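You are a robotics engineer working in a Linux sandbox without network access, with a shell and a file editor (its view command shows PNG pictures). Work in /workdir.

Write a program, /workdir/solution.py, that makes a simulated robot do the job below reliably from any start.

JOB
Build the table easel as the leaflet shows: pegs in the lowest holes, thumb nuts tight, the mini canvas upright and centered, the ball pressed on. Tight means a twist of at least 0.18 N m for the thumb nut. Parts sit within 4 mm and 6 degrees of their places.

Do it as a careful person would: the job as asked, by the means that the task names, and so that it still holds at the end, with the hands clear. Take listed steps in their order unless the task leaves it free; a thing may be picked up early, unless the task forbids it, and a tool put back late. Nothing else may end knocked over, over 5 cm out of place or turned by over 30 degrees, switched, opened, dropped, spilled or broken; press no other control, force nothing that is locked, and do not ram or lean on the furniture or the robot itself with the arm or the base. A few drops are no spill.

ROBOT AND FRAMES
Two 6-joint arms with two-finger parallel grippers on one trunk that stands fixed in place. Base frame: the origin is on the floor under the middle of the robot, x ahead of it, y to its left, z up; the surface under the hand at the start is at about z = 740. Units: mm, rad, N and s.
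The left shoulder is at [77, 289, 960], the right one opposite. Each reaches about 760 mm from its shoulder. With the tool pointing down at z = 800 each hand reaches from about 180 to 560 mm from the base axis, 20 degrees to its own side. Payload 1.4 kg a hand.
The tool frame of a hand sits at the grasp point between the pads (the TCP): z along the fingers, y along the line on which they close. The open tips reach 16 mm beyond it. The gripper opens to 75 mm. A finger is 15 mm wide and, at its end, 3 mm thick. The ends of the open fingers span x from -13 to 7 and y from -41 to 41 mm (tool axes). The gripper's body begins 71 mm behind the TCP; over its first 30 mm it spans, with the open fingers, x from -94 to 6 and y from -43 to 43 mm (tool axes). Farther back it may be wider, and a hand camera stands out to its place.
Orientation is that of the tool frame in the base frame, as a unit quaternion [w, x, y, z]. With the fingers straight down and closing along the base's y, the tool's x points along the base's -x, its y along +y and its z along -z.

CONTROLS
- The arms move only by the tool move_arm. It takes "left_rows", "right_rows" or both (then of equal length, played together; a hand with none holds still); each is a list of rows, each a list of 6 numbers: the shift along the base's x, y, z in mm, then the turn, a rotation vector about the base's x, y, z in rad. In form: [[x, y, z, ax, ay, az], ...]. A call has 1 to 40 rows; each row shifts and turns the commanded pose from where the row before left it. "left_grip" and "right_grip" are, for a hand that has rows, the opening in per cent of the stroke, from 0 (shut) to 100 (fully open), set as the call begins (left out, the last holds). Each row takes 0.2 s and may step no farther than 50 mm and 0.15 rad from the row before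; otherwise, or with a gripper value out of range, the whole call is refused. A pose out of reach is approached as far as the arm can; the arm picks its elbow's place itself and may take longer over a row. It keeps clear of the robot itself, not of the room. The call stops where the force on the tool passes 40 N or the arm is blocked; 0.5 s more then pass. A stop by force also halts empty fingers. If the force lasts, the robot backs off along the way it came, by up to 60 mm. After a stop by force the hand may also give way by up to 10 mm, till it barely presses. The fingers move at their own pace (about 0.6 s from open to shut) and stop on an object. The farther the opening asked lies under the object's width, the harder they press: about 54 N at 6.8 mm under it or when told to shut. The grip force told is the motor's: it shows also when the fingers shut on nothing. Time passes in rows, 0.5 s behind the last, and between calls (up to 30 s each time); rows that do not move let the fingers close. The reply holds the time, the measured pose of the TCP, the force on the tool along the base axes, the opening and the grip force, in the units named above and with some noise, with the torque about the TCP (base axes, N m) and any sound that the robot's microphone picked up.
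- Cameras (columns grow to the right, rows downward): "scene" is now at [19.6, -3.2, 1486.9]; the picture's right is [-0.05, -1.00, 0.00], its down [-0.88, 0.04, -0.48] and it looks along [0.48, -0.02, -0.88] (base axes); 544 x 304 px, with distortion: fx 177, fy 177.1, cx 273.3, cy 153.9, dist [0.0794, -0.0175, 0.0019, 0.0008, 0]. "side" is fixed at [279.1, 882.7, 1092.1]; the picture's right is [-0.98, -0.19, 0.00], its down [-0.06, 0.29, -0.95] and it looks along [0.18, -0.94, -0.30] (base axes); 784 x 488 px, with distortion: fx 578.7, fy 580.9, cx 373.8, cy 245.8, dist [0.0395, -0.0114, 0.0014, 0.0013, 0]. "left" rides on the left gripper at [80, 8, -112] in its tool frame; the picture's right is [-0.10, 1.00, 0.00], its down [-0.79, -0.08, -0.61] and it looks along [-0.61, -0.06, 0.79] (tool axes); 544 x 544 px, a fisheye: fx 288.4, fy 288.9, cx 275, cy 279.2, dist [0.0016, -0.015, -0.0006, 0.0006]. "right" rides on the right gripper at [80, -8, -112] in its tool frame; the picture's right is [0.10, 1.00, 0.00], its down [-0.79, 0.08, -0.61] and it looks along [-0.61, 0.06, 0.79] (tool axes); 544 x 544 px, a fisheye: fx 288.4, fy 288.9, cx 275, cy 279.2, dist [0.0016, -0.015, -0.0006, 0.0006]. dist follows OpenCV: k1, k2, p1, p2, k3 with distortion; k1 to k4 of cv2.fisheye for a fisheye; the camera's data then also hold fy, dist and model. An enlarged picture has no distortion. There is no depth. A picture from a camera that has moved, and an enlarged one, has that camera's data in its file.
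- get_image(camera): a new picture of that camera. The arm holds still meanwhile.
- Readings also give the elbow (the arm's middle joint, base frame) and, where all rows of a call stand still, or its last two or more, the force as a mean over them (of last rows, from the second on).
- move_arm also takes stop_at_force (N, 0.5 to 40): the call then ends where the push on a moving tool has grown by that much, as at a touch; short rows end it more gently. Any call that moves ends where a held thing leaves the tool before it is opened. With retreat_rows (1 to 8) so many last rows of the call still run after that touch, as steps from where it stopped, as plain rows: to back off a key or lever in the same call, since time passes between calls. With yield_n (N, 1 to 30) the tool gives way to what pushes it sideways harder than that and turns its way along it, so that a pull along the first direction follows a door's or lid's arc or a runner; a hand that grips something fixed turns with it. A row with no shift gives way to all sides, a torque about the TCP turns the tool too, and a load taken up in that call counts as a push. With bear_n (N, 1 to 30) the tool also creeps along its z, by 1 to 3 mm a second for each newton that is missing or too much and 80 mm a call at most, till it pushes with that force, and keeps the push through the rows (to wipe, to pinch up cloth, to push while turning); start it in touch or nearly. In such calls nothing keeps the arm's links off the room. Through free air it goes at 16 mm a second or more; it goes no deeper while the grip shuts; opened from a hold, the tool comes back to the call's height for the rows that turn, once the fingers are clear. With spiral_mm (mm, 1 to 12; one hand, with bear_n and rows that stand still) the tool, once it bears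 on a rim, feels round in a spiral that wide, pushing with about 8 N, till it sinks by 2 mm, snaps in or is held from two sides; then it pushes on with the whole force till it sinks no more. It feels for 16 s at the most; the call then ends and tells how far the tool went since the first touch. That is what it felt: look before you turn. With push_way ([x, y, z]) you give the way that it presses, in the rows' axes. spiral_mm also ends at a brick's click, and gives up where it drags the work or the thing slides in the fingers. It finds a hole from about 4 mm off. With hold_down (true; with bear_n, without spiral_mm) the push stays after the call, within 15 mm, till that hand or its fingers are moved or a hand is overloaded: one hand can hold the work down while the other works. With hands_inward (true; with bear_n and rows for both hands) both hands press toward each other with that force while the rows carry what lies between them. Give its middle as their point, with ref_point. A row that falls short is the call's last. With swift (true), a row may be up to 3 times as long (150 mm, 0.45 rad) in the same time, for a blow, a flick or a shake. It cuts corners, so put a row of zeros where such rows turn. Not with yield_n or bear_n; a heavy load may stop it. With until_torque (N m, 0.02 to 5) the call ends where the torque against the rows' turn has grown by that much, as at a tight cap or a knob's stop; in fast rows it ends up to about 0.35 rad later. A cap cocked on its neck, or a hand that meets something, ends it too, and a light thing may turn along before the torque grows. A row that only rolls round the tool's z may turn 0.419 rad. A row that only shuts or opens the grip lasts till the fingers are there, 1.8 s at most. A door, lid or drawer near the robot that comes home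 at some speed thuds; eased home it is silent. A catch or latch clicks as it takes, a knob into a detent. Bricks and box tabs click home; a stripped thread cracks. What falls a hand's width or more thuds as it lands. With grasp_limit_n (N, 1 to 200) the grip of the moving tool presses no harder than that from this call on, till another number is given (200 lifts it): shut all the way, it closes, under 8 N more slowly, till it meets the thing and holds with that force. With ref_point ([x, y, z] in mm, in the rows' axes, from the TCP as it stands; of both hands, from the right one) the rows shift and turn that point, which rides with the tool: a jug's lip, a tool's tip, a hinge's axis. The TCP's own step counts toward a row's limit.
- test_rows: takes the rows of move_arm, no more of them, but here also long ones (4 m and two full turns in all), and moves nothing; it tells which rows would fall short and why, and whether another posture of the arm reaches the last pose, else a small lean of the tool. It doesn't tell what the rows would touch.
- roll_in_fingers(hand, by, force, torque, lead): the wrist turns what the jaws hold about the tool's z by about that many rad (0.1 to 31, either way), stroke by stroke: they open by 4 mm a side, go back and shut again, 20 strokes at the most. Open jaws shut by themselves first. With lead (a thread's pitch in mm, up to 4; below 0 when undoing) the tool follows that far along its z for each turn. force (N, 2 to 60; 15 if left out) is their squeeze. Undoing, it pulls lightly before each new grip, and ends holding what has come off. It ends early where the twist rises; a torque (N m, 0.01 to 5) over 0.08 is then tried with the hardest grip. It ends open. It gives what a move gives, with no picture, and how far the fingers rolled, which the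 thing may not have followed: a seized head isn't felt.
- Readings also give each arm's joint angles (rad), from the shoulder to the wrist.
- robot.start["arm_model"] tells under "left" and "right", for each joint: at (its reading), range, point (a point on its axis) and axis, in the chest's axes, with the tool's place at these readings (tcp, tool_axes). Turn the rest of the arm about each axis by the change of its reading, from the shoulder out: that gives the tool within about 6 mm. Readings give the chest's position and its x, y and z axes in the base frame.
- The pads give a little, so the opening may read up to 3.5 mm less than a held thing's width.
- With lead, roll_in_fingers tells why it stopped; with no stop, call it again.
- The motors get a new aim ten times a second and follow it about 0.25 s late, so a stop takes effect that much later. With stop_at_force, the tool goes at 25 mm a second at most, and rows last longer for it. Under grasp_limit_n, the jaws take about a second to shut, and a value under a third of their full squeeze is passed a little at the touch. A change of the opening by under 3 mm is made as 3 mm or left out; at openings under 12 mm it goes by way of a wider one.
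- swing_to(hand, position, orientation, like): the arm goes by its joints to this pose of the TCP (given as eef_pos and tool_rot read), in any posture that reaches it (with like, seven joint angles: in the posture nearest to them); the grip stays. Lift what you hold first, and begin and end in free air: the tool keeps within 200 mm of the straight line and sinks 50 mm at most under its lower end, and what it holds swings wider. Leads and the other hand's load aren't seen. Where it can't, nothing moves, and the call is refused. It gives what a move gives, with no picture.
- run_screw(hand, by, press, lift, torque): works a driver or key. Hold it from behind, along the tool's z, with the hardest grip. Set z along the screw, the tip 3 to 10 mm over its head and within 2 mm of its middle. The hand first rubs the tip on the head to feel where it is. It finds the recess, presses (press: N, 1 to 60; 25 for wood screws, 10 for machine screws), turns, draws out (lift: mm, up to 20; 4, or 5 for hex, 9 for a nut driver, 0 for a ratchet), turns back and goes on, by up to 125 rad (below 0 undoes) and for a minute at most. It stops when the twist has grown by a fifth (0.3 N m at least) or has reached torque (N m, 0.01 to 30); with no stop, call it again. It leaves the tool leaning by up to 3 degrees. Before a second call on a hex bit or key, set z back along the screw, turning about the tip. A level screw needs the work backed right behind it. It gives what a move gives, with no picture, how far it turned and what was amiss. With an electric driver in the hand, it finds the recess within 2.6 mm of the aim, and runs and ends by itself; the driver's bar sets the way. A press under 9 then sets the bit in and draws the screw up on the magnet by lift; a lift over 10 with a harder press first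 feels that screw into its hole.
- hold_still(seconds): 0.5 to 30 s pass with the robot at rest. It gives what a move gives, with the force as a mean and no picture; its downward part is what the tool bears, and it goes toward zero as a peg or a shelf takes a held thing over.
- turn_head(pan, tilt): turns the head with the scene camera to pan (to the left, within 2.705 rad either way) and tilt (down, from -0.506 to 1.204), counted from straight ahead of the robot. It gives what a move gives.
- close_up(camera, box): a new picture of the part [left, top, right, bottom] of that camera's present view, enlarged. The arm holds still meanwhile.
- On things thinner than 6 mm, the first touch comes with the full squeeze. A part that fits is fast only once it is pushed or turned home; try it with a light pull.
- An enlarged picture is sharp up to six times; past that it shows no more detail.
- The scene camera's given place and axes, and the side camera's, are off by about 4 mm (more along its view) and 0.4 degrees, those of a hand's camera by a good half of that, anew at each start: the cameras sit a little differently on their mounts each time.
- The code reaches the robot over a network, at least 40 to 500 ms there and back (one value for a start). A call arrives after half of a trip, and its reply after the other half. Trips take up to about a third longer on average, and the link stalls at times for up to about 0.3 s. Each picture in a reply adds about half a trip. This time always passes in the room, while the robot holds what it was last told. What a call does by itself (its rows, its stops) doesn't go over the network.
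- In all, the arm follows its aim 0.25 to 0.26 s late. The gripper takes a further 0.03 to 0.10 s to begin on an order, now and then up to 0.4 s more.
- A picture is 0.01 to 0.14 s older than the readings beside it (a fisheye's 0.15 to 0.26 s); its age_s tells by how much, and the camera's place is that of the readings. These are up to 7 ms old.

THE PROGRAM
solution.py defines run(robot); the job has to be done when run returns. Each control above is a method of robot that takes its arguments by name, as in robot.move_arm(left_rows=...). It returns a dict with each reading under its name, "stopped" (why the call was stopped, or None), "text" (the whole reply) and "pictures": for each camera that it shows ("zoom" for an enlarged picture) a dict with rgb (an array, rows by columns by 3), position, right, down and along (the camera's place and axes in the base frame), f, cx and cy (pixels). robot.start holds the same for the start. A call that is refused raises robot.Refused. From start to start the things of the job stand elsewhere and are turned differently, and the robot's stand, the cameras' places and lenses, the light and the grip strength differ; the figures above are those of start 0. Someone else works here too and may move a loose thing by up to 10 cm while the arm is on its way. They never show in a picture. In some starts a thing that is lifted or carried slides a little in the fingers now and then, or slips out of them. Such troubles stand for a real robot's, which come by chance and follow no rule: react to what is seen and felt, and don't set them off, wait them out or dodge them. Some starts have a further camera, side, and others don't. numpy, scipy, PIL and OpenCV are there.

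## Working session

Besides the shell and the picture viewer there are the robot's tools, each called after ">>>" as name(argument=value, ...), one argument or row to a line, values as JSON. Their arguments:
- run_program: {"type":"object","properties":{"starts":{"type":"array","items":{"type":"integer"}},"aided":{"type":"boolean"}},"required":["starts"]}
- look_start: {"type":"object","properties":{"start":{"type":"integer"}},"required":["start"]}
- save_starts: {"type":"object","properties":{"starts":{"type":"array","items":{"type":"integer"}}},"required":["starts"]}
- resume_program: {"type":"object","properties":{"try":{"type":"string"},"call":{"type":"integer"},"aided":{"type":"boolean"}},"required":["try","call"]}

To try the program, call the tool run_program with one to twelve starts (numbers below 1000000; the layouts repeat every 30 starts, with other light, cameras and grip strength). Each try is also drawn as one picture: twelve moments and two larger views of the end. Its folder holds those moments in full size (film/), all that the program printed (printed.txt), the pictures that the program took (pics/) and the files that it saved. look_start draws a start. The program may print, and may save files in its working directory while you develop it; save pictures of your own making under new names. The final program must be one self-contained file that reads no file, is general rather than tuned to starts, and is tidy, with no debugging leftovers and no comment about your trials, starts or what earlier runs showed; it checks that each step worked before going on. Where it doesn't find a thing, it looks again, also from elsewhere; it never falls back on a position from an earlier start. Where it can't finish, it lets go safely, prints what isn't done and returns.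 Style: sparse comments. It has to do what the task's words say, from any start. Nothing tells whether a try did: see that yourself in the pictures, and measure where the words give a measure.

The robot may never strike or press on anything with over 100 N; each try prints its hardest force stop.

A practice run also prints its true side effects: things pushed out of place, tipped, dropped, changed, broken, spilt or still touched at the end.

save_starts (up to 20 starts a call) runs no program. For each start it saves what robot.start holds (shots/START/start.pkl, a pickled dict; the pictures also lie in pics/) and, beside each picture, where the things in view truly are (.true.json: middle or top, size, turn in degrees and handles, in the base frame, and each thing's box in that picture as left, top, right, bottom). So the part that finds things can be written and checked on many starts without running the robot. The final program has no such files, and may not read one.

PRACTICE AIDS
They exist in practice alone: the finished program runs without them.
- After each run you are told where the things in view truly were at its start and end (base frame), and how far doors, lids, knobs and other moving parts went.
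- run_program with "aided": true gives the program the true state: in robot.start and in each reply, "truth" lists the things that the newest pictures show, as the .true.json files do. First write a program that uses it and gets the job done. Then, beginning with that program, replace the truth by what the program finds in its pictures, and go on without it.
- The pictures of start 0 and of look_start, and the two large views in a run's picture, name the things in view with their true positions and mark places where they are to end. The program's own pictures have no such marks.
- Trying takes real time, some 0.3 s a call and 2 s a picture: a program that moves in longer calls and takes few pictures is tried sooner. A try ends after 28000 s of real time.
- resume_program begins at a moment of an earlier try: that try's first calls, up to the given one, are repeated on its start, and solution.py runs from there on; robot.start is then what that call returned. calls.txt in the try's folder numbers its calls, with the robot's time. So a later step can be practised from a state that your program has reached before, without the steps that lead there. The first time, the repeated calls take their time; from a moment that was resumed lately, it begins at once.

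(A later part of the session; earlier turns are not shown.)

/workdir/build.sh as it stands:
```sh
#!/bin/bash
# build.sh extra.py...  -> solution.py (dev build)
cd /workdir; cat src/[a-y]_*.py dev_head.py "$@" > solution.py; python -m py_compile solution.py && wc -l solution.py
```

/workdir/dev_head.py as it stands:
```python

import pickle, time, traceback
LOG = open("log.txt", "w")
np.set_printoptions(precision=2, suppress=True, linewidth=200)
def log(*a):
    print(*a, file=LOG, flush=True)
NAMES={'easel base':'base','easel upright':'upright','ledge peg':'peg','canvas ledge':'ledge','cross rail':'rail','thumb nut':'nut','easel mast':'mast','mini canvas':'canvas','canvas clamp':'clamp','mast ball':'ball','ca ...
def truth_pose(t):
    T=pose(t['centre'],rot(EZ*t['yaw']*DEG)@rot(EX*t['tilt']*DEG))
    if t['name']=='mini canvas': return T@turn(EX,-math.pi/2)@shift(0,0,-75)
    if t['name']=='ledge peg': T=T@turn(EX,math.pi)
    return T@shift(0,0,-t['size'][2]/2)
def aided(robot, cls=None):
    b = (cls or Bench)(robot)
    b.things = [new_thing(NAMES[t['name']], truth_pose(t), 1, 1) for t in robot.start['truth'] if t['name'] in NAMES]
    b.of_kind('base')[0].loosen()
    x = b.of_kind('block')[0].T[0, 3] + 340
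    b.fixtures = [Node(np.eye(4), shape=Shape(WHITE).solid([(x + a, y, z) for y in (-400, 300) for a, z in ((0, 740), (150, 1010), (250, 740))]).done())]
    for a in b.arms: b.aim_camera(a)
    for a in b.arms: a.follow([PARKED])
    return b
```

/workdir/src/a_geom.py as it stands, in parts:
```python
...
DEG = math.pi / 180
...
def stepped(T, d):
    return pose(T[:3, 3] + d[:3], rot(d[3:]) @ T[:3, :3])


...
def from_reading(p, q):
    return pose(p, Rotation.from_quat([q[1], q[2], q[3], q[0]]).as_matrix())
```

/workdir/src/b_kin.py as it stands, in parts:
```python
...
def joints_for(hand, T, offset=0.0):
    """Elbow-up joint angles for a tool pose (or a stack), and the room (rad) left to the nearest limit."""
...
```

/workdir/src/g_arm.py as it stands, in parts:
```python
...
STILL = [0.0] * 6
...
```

```bash
cd /workdir && ls runs/009_start0; cut -c1-250 runs/009_start0/log.txt | head -60
```

```text
calls.txt
film
film.png
log.txt
pics
printed.txt
solution.py
calibrate left base 144.1 [('base', np.float64(0.87)), ('canvas', np.float64(0.75)), ('clamp', np.float64(0.95)), ('holder', np.float64(0.85))] [ 4.34 -2.65 -4.83  1.72 -0.81  3.68]
calibrate left base 28.2 [('base', np.float64(0.94)), ('peg', np.float64(0.0)), ('peg', np.float64(0.89)), ('clamp', np.float64(0.92)), ('nut', np.float64(0.0)), ('nut', np.float64(0.93)), ('block', np.float64(0.7))] [-3.93  3.16 -3.48 -0.4   0.34  0
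calibrate left base 14.3 [('base', np.float64(0.93)), ('peg', np.float64(0.83)), ('peg', np.float64(0.78)), ('rail', np.float64(0.95)), ('clamp', np.float64(0.97)), ('nut', np.float64(0.0)), ('nut', np.float64(0.26)), ('ball', np.float64(0.9)), ('blo
calibrate left base 15.1 [('base', np.float64(0.97)), ('upright', np.float64(0.68)), ('upright', np.float64(0.5)), ('canvas', np.float64(0.46)), ('clamp', np.float64(0.94)), ('holder', np.float64(0.7))] [-0.16 -0.42 -0.11 -0.12  0.35  0.17]
calibrate left base 10.8 [('base', np.float64(0.94)), ('peg', np.float64(0.74)), ('rail', np.float64(0.95)), ('clamp', np.float64(0.95)), ('nut', np.float64(0.94))] [ 1.11  0.11  1.33 -0.02  0.03  0.05]
calibrate left upright 12.8 [('upright', np.float64(0.95)), ('upright', np.float64(0.89)), ('mast', np.float64(0.98)), ('canvas', np.float64(0.92)), ('holder', np.float64(0.89))] [ 0.53  0.64 -0.22 -0.33 -0.05  0.38]
calibrate left mast 11.1 [('upright', np.float64(0.96)), ('upright', np.float64(0.97)), ('mast', np.float64(0.96)), ('canvas', np.float64(0.95)), ('ball', np.float64(0.78)), ('holder', np.float64(0.93))] [ 1.55 -0.28 -0.    0.1  -0.07 -0.16]
calibrate left mast 10.3 [('upright', np.float64(0.93)), ('upright', np.float64(0.93)), ('peg', np.float64(0.86)), ('mast', np.float64(0.97)), ('ball', np.float64(0.89))] [-0.43  0.8  -0.24 -0.25 -0.15 -0.12]
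time 26.46421456336975 2.618211356 [-0.57 -0.05  0.49 -0.09 -0.42 -0.19 -0.74  0.92 -0.18 -0.21  0.52  0.71  0.17  0.43  0.09 -0.47  0.5  -1.63  0.    0.02  0.34  1.03 -0.    0.  ]
calibrate right base 149.6 [('base', np.float64(0.92)), ('upright', np.float64(0.78)), ('upright', np.float64(0.77)), ('mast', np.float64(0.93)), ('canvas', np.float64(0.85)), ('holder', np.float64(0.77))] [-6.26 -2.78 -3.25  1.29 -0.15 -1.79]
calibrate right base 28.0 [('base', np.float64(0.94)), ('upright', np.float64(0.19)), ('upright', np.float64(0.07)), ('peg', np.float64(0.85)), ('mast', np.float64(0.43)), ('canvas', np.float64(0.93)), ('clamp', np.float64(0.92)), ('nut', np.float64(
calibrate right base 23.6 [('base', np.float64(0.95)), ('peg', np.float64(0.84)), ('peg', np.float64(0.89)), ('ledge', np.float64(0.54)), ('rail', np.float64(0.57)), ('clamp', np.float64(0.9)), ('nut', np.float64(0.89)), ('nut', np.float64(0.94)), ('
calibrate right base 12.4 [('base', np.float64(0.88)), ('peg', np.float64(0.05)), ('peg', np.float64(0.87)), ('rail', np.float64(0.04)), ('clamp', np.float64(0.96)), ('nut', np.float64(0.0)), ('ball', np.float64(0.86))] [-0.6   1.9   0.79  0.48  0.38
calibrate right base 11.1 [('base', np.float64(0.95)), ('peg', np.float64(0.8)), ('peg', np.float64(0.85)), ('clamp', np.float64(0.91)), ('nut', np.float64(0.84)), ('nut', np.float64(0.91)), ('block', np.float64(0.91))] [-0.56 -0.83 -0.27  0.13 -0.15
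calibrate right ledge 14.8 [('ledge', np.float64(0.96)), ('rail', np.float64(0.93))] [-3.83  0.31  0.42 -0.39 -0.3  -0.04]
calibrate right rail 11.8 [('peg', np.float64(0.85)), ('rail', np.float64(0.95)), ('clamp', np.float64(0.77)), ('nut', np.float64(0.82))] [ 1.48 -1.88 -0.83  0.3   0.26  0.11]
calibrate right ledge 11.0 [('peg', np.float64(0.8)), ('ledge', np.float64(0.93)), ('rail', np.float64(0.8)), ('nut', np.float64(0.81)), ('block', np.float64(0.93))] [-0.94 -0.71 -0.46  0.14 -0.23 -0.24]
time 25.998656749725342 4.67619851 [-0.39  0.38 -0.07  0.06 -0.73 -0.07 -0.24 -0.8  -0.07  0.63  0.17 -0.18 -0.06  0.56 -0.74 -0.14  0.03 -0.86  0.    0.63 -0.12  1.19 -0.97  0.  ]
step 3
   read [-0.26 -0.14 -0.69 -0.25  0.27  0.09] [-2.    2.04 -0.79]
   read [ 0.15 -0.07  0.61  0.04  0.26 -0.05] [-2.96  2.6  -0.32]
   read [-0.87  0.66 -1.05 -0.08  0.05 -0.08] [ 2.06 -0.93 -0.4 ]
   read [ 0.   -0.55  0.36 -0.09 -0.2  -0.08] [-1.33  1.56 -0.3 ]
   seen [ 0.02 -0.55  0.25  0.02 -0.16 -0.01] -0.09886569394582834
step 1
   read [-0.03  0.27 -0.15  0.2   0.01  0.19] [ 2.12 -2.04  0.19]
   read [ 0.73 -0.39  0.75  0.09 -0.09  0.18] [-2.39  1.26  0.07]
   read [-0.63  0.88 -0.93  0.2   0.01  0.19] [ 3.1  -2.34 -0.6 ]
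   read [ 0.09 -0.3   0.13 -0.25  0.17 -0.2 ] [-1.06  0.52 -1.19]
   seen [ 0.02 -0.55 -0.4   0.02  0.2  -0.14] 0.09835763963450632
step 0.5
   read [-0.39 -0.01 -0.39 -0.02 -0.04 -0.14] [ 3.96 -1.86 -0.88]
   read [-0.44 -0.41 -0.19 -0.13 -0.03 -0.25] [ 0.19 -0.14 -1.36]
   read [ 0.79 -0.62  2.09 -0.18 -0.14  0.23] [-2.71  2.02 -0.04]
   read [-0.43  0.12  0.19 -0.02  0.07  0.13] [-0.06 -0.03  1.2 ]
   seen [-0.22  0.12  0.31  0.11  0.01  0.24] -0.019547013737898966
step 3
   read [-1.98 -0.11 -1.9  -0.33  0.18 -0.28] [ 2.65 -2.38 -0.86]
   read [ 0.61  0.1   0.94 -0.07 -0.34 -0.03] [-2.17  1.32 -0.23]
   read [ 1.66 -0.49  0.98  0.23  0.01 -0.1 ] [-1.1   0.49  0.5 ]
   read [-1.62  1.66 -2.02  0.39  0.47  0.2 ] [ 3.43 -2.47 -0.86]
   seen [-1.72  1.26 -2.52  0.55  0.47  0.16] 0.0007729306284547171
step 1
   read [-0.74 -0.28  0.77 -0.17 -0.25 -0.05] [ 3.06 -2.41 -0.9 ]
   read [ 0.49 -0.82  1.45 -0.1  -0.22  0.08] [-3.91  2.4   0.15]
   read [-0.08 -0.23  0.62 -0.08  0.11  0.08] [ 0.03 -0.45  0.39]
   read [-0.08 -0.23  0.62 -0.08  0.11  0.08] [ 0.22 -0.33  0.16]
   seen [ 0.16 -0.38  0.73  0.04  0.12  0.06] 0.11
step 0.5
   read [-1.17  1.25 -2.68  0.03  0.23 -0.16] [ 2.37 -1.65  0.04]
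   read [ 0.28 -0.17 -0.17 -0.03 -0.13 -0.06] [ 0.6  -0.29 -0.28]
   read [ 0.28 -0.17 -0.27 -0.03 -0.13 -0.06] [ 1.34 -0.84 -0.43]
   read [ 0.5  -0.38  2.    0.09  0.08 -0.04] [-0.11  0.11 -0.35]
   seen [ 0.43 -0.49  2.14  0.21  0.06 -0.11] -0.06793127428236759
step 3
   read [-0.94 -0.05 -2.05 -0.21  0.49 -0.15] [ 3.16 -1.45 -0.57]
   read [-0.33  0.12  0.42  0.25 -0.25  0.14] [ 3.71 -2.36 -0.66]
   read [-0.41  0.19  0.11  0.04 -0.14  0.21] [ 0.65 -1.04 -0.15]
   read [ 1.16 -0.84  1.31 -0.08 -0.35  0.19] [-2.5   1.46  0.38]
   seen [ 1.02 -1.42  1.49  0.06 -0.36  0.2 ] 0.11
```

```bash
cd /workdir && cat > x2.py <<'E'
def run(robot):
    h='left'; st=robot.start
    cmd=[from_reading(st[h+'_eef_pos'],st[h+'_tool_rot'])]
    qc=[joints_for(h,cmd[0])[0]]
    def show(tag,r):
        q=joints_for(h,from_reading(r[h+'_eef_pos'],r[h+'_tool_rot']))[0]
        q2=np.array(r[h+'_joint angles'])[[0,1,3,4,5,6]]
        log(tag.ljust(12),round(r['time'],1),(q2-qc[0])/DEG,np.array(r[h+'_eef_pos'])-cmd[0][:3,3],r[h+'_wrist_force'])
    def mv(d,n=1,rest=0,tag='',**kw):
        d=np.array(d,float)
        r=robot.move_arm(left_rows=[list(d/n)]*n+[STILL]*rest,**kw); cmd[0]=stepped(cmd[0],d); qc[0]=joints_for(h,cmd[0])[0]; show(tag,r)
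    mv([90,60,-60,0,0,0],4,tag='big')
    for i in range(10): show('hold',robot.hold_still(seconds=.5))
    for i in range(3): show('hold3',robot.hold_still(seconds=3))
    for i in range(3): mv([0]*6,tag='zero')
    for i in range(8): mv([.5,0,0,0,0,0],rest=2,tag='+x.5')
    for i in range(8): mv([-.5,0,0,0,0,0],rest=2,tag='-x.5')
    for i in range(6): mv([0,.5,0,0,0,0],rest=2,tag='+y.5')
    for i in range(6): mv([0,-.5,0,0,0,0],rest=2,tag='-y.5')
    for i in range(4):
        mv([0,0,15,0,0,0],3,rest=0,tag='up15'); mv([0,0,-15,0,0,0],3,rest=0,tag='down15'); show('hold',robot.hold_still(seconds=1))
    for i in range(2):
        mv([0,0,15,0,0,0],3,rest=0,tag='up15'); mv([0,0,-15,0,0,0],15,rest=0,tag='slowdown15'); show('hold',robot.hold_still(seconds=1))
    for i in range(10): mv([0,0,-2,0,0,0],2,rest=0,tag='-z2')
E
./build.sh x2.py
```

```text
1096 solution.py
```

>>> run_program(
  starts=[0],
)

```text
start 0: the program ran to its end; ended at 99 s after 73 calls; force stops 0; side effects: none; picture: runs/010_start0/film.png
truly, at the start (base frame, mm): easel base middle [558.0, 5.0, 764.0], turned 171.0 degrees; easel upright middle [430.0, 271.0, 748.0], turned 2.0 degrees; ledge peg middle [523.0, -274.0, 747.0], turned -21.0 degrees; easel upright middle [465.0, 286.0, 748.0], turned 0.0 degrees; ledge peg middle [379.0, -59.0, 747.0], turned 47.0 degrees; canvas ledge middle [422.0, -468.0, 750.0], turned 13.0 degrees; cross rail middle [606.0, -391.0, 748.0], turned -120.0 degrees; easel mast middle [350.0, 283.0, 746.0], turned 9.0 degrees; mini canvas middle [553.0, 322.0, 821.0], turned -78.0 degrees; canvas clamp middle [585.0, -148.0, 753.0], turned -62.0 degrees; thumb nut middle [455.0, -226.0, 747.0], turned 110.0 degrees; thumb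 nut middle [311.0, -239.0, 747.0], turned -123.0 degrees; mast ball middle [330.0, 52.0, 751.0], turned 50.0 degrees; peg holder middle [360.0, -350.0, 755.0], turned -90.0 degrees; canvas holder middle [553.0, 322.0, 755.0], turned -78.0 degrees
truly, at the end (base frame, mm): easel base middle [558.0, 5.0, 764.0], turned 171.0 degrees; easel upright middle [430.0, 271.0, 748.0], turned 2.0 degrees; ledge peg middle [523.0, -274.0, 747.0], turned -21.0 degrees; easel upright middle [465.0, 286.0, 748.0], turned 0.0 degrees; ledge peg middle [379.0, -59.0, 747.0], turned 47.0 degrees; canvas ledge middle [422.0, -468.0, 750.0], turned 13.0 degrees; cross rail middle [606.0, -391.0, 748.0], turned -120.0 degrees; easel mast middle [350.0, 283.0, 746.0], turned 9.0 degrees; mini canvas middle [553.0, 322.0, 821.0], turned -78.0 degrees; canvas clamp middle [585.0, -148.0, 753.0], turned -62.0 degrees; thumb nut middle [455.0, -226.0, 747.0], turned 110.0 degrees; thumb nut middle [311.0, -239.0, 747.0], turned -123.0 degrees; mast ball middle [330.0, 52.0, 751.0], turned 50.0 degrees; canvas holder middle [553.0, 322.0, 755.0], turned -78.0 degrees; peg holder middle [360.0, -350.0, 755.0], turned -90.0 degrees
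```

```bash
cd /workdir && cat runs/010_start0/log.txt
```

```text
big          1.4 [ 0.02 -0.03 -0.38  0.47  0.04  0.08] [0.2 0.2 1.9] [-4.8, 1.4, -0.2]
hold         2.5 [ 0.02 -0.03 -0.38  0.47  0.04  0.08] [0.2 0.2 1.9] [-2.8, 2.4, -0.7]
hold         3.6 [ 0.02 -0.03 -0.38  0.47  0.04  0.08] [0.2 0.2 1.9] [-2.0, 0.3, -0.3]
hold         4.7 [ 0.02 -0.03 -0.38  0.47  0.04  0.08] [0.2 0.2 1.9] [-2.9, 0.4, 0.2]
hold         5.8 [ 0.02 -0.03 -0.38  0.47  0.04  0.08] [0.2 0.2 1.9] [-2.4, 0.1, 0.1]
hold         6.9 [ 0.02 -0.03 -0.38  0.47  0.04  0.08] [0.3 0.2 1.9] [-2.1, -0.5, 0.5]
hold         8.0 [ 0.02 -0.03 -0.38  0.47  0.04  0.08] [0.3 0.2 1.9] [-1.7, 0.4, 0.4]
hold         9.1 [ 0.02 -0.03 -0.38  0.47  0.04  0.08] [0.3 0.2 1.9] [-1.1, 0.4, 0.4]
hold         10.2 [ 0.02 -0.03 -0.38  0.47  0.04  0.08] [0.3 0.2 1.9] [-0.8, 0.8, 0.3]
hold         11.3 [ 0.02 -0.03 -0.38  0.47  0.04  0.08] [0.3 0.2 1.9] [-1.7, 0.4, 0.2]
hold         12.4 [ 0.02 -0.03 -0.49  0.47  0.04  0.08] [0.3 0.2 1.9] [-1.2, 0.5, -0.5]
hold3        16.1 [ 0.02 -0.03 -0.49  0.47  0.04  0.08] [0.4 0.1 1.8] [-0.1, 0.9, 1.5]
hold3        19.7 [ 0.02 -0.03 -0.49  0.47  0.04  0.08] [0.4 0.1 1.8] [-1.3, 0.3, -0.5]
hold3        23.3 [ 0.02  0.09 -0.49  0.47  0.04  0.08] [0.4 0.1 1.8] [-0.5, -0.1, -0.1]
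zero         24.1 [ 0.02  0.09 -0.49  0.47  0.04  0.08] [0.4 0.1 1.7] [-1.1, -0.8, 0.8]
zero         24.9 [ 0.02  0.09 -0.49  0.47  0.04  0.08] [0.4 0.1 1.7] [-1.3, 0.1, -0.2]
zero         25.7 [ 0.02  0.09 -0.49  0.47  0.04  0.08] [0.4 0.1 1.7] [-0.4, 0.3, 0.1]
+x.5         26.9 [ 0.1  -0.14 -0.09  0.17  0.04  0.1 ] [-0.3 -0.3  1.3] [1.5, 0.9, 0.0]
+x.5         28.1 [ 0.12 -0.14  0.09  0.11  0.04  0.12] [-0.8 -0.3  1.3] [1.0, -0.7, 0.0]
+x.5         29.3 [ 0.09 -0.14  0.15  0.05  0.04  0.15] [-0.9  0.1  0.7] [-1.5, 0.2, -0.2]
+x.5         30.6 [ 0.11 -0.25  0.33 -0.01  0.04  0.17] [-1.3  0.1  0.7] [-1.2, 2.0, -0.4]
+x.5         31.8 [ 0.02 -0.08 -0.01  0.04  0.04  0.13] [-0.1  0.1  0.9] [-2.4, 0.4, 0.4]
+x.5         33.0 [ 0.04 -0.19  0.16 -0.03  0.04  0.15] [-0.6  0.1  0.9] [-2.5, -0.3, -0.8]
+x.5         34.2 [ 0.06 -0.02  0.17 -0.09  0.04  0.17] [ 0.  -0.4 -0.1] [-2.2, 1.1, -0.1]
+x.5         35.4 [ 0.08 -0.13  0.35 -0.16  0.04  0.2 ] [-0.5 -0.4 -0.1] [-3.2, 0.3, -0.6]
-x.5         36.6 [ 0.06 -0.02  0.06 -0.09  0.04  0.17] [ 0.1 -0.4 -0.1] [-0.9, 1.4, -0.5]
-x.5         37.8 [ 0.04 -0.02  0.16 -0.14  0.04  0.15] [-0.6  0.  -0.7] [2.8, -0.4, 0.7]
-x.5         39.0 [ 0.02  0.1   0.22 -0.19  0.04  0.13] [-0.3  0.3 -1.1] [2.0, -1.0, 1.3]
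-x.5         40.3 [ 0.11 -0.08  0.33 -0.19  0.04  0.11] [-0.6 -0.1 -0.9] [1.2, -1.4, -0.3]
-x.5         41.5 [ 0.09  0.04  0.15 -0.12  0.04  0.09] [-0.1 -0.1 -0.9] [2.1, -0.7, 1.1]
-x.5         42.8 [ 0.07  0.15 -0.03 -0.06  0.04  0.07] [ 0.4 -0.1 -0.9] [1.2, -1.5, 1.5]
-x.5         44.0 [-0.07  0.09  0.08  0.    0.04  0.04] [-0.5  0.3 -0.9] [3.2, -1.1, -0.4]
-x.5         45.2 [ 0.02  0.09 -0.09  0.07  0.04  0.02] [-0.1  0.1 -0.4] [2.0, -1.3, 0.7]
+y.5         46.4 [-0.03  0.12 -0.03 -0.03  0.04  0.09] [-0.2 -0.1 -0.8] [2.5, -1.4, -0.1]
+y.5         47.6 [ 0.04  0.16 -0.09 -0.01  0.04  0.16] [-0.1 -0.3 -0.6] [1.7, -0.2, -0.4]
+y.5         48.8 [-0.01  0.08 -0.15  0.01  0.04  0.11] [0.5 0.3 0. ] [1.5, -1.1, 0.4]
+y.5         50.0 [ 0.06  0.12 -0.2   0.03  0.04  0.17] [ 0.5 -0.2  0. ] [1.9, -0.5, 1.0]
+y.5         51.3 [-0.05  0.16 -0.15  0.05  0.04  0.13] [ 0.2 -0.1 -0.4] [2.1, -0.3, 0.1]
+y.5         52.5 [ 0.02  0.19 -0.2   0.07  0.04  0.19] [ 0.2 -0.6 -0.4] [0.6, -0.5, 0.5]
-y.5         53.7 [-0.05  0.16 -0.03  0.05  0.04  0.13] [ 0.2 -0.1 -0.4] [1.8, -0.7, 0.0]
-y.5         54.9 [-0.11  0.12  0.02  0.03  0.04  0.06] [ 0.2  0.4 -0.4] [1.5, -0.5, 0.1]
-y.5         56.1 [-0.12  0.08  0.08  0.01  0.04 -0.01] [-0.1  0.5 -0.5] [1.4, -1.0, 1.0]
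-y.5         57.3 [-0.07  0.05  0.02 -0.01  0.04 -0.07] [-0.2  0.5 -0.2] [0.1, 0.9, -1.3]
-y.5         58.5 [-0.03  0.01 -0.21  0.09  0.04 -0.14] [0.8 0.  0.6] [-0.2, -0.1, 0.3]
-y.5         59.8 [-0.09 -0.03 -0.15  0.07  0.04 -0.21] [0.8 0.5 0.6] [-0.1, 1.4, 0.2]
up15         61.0 [ 0.02  0.16 -0.21  0.11  0.04 -0.09] [ 0.7 -0.1  0.3] [-1.4, 2.1, -1.5]
down15       62.2 [-0.09 -0.03 -0.15  0.07  0.04 -0.09] [0.5 0.4 0.7] [1.6, -1.1, 1.8]
hold         63.8 [-0.09 -0.03 -0.15  0.07  0.04 -0.09] [0.3 0.3 0.6] [-0.2, 0.7, 1.4]
up15         65.0 [-0.09  0.33 -0.09 -0.18  0.04 -0.09] [ 1.3  0.2 -1.5] [0.8, -0.4, -1.2]
down15       66.2 [-0.09 -0.14 -0.09  0.07  0.04 -0.09] [0.3 0.8 1. ] [4.0, -1.1, 0.5]
hold         67.8 [-0.09 -0.14  0.02  0.12  0.04 -0.09] [-0.1  0.6  0.7] [1.2, -0.7, 0.5]
up15         69.0 [-0.09  0.16 -0.03 -0.07  0.04 -0.09] [ 0.5  0.9 -0.8] [-3.8, 0.5, -1.9]
down15       70.2 [-0.09 -0.14  0.02  0.07  0.04 -0.09] [0.1 0.5 1. ] [3.1, -0.9, 0.7]
hold         71.9 [ 0.02 -0.14  0.02  0.07  0.04  0.02] [-0.2  0.3  0.8] [0.9, -0.2, -0.8]
up15         73.1 [ 0.02 -0.07  0.71 -0.58  0.04  0.02] [-0.6  0.5 -2.3] [0.0, 0.0, -1.6]
down15       74.3 [ 0.02 -0.2   0.31 -0.16  0.04  0.02] [-0.4  0.1  0.4] [2.8, -1.1, 0.4]
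hold         75.9 [ 0.02 -0.2   0.31 -0.16  0.04  0.02] [-0.6  0.   0.3] [1.3, 0.4, 0.3]
up15         77.2 [ 0.08 -0.18  0.48 -0.3   0.04  0.02] [-1.2 -0.2 -0.9] [-3.7, 2.1, -0.5]
slowdown15   80.8 [-0.09 -0.14  0.14 -0.05  0.04  0.02] [-0.2  0.9  0.2] [1.2, 0.1, 1.1]
hold         82.4 [-0.09 -0.14  0.14 -0.05  0.04  0.02] [-0.2  0.9  0.2] [1.5, -0.4, -0.1]
up15         83.6 [ 0.02 -0.18  0.48 -0.3   0.04  0.02] [-0.9  0.5 -1.3] [-1.1, -0.2, -1.5]
slowdown15   87.2 [ 0.02 -0.14 -0.09  0.24  0.04  0.02] [-0.4  0.4  1.5] [0.5, -0.4, 0.6]
hold         88.9 [ 0.02 -0.14 -0.09  0.24  0.04  0.02] [-0.4  0.4  1.4] [1.4, -1.0, 0.2]
-z2          89.9 [ 0.02 -0.21 -0.05  0.14  0.04  0.02] [-0.5  0.2  1.1] [0.8, 0.3, 1.7]
-z2          90.9 [ 0.02 -0.27  0.11  0.11  0.04  0.02] [-0.5  0.5  1.4] [0.0, 0.0, 1.7]
-z2          91.9 [ 0.02 -0.34  0.27  0.01  0.04  0.02] [-0.9  0.3  1.3] [-0.2, 0.2, 1.4]
-z2          92.9 [ 0.02 -0.07  0.1   0.03  0.04  0.02] [-0.5  0.4  0.3] [-2.4, 0.8, 0.0]
-z2          93.9 [ 0.02 -0.09 -0.13  0.16  0.04  0.02] [ 0.4 -0.1  1.2] [-0.1, -0.2, 1.1]
-z2          94.9 [-0.09 -0.05 -0.18  0.18  0.04  0.02] [0.1 0.4 0.9] [0.6, -1.2, 1.1]
-z2          96.0 [ 0.02 -0.02  0.    0.08  0.04  0.02] [-0.1 -0.2  0.6] [1.1, -0.3, 1.7]
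-z2          97.0 [ 0.02 -0.1   0.08 -0.03  0.04  0.02] [-0.1  0.3  0.6] [2.8, -0.5, 0.8]
-z2          98.0 [ 0.02 -0.02 -0.08  0.1   0.04  0.02] [ 0.2 -0.1  0.3] [-3.9, 1.5, 0.4]
-z2          99.0 [ 0.02 -0.11  0.   -0.    0.04  0.02] [-0.1  0.   0.6] [-1.7, -0.4, -0.5]
```

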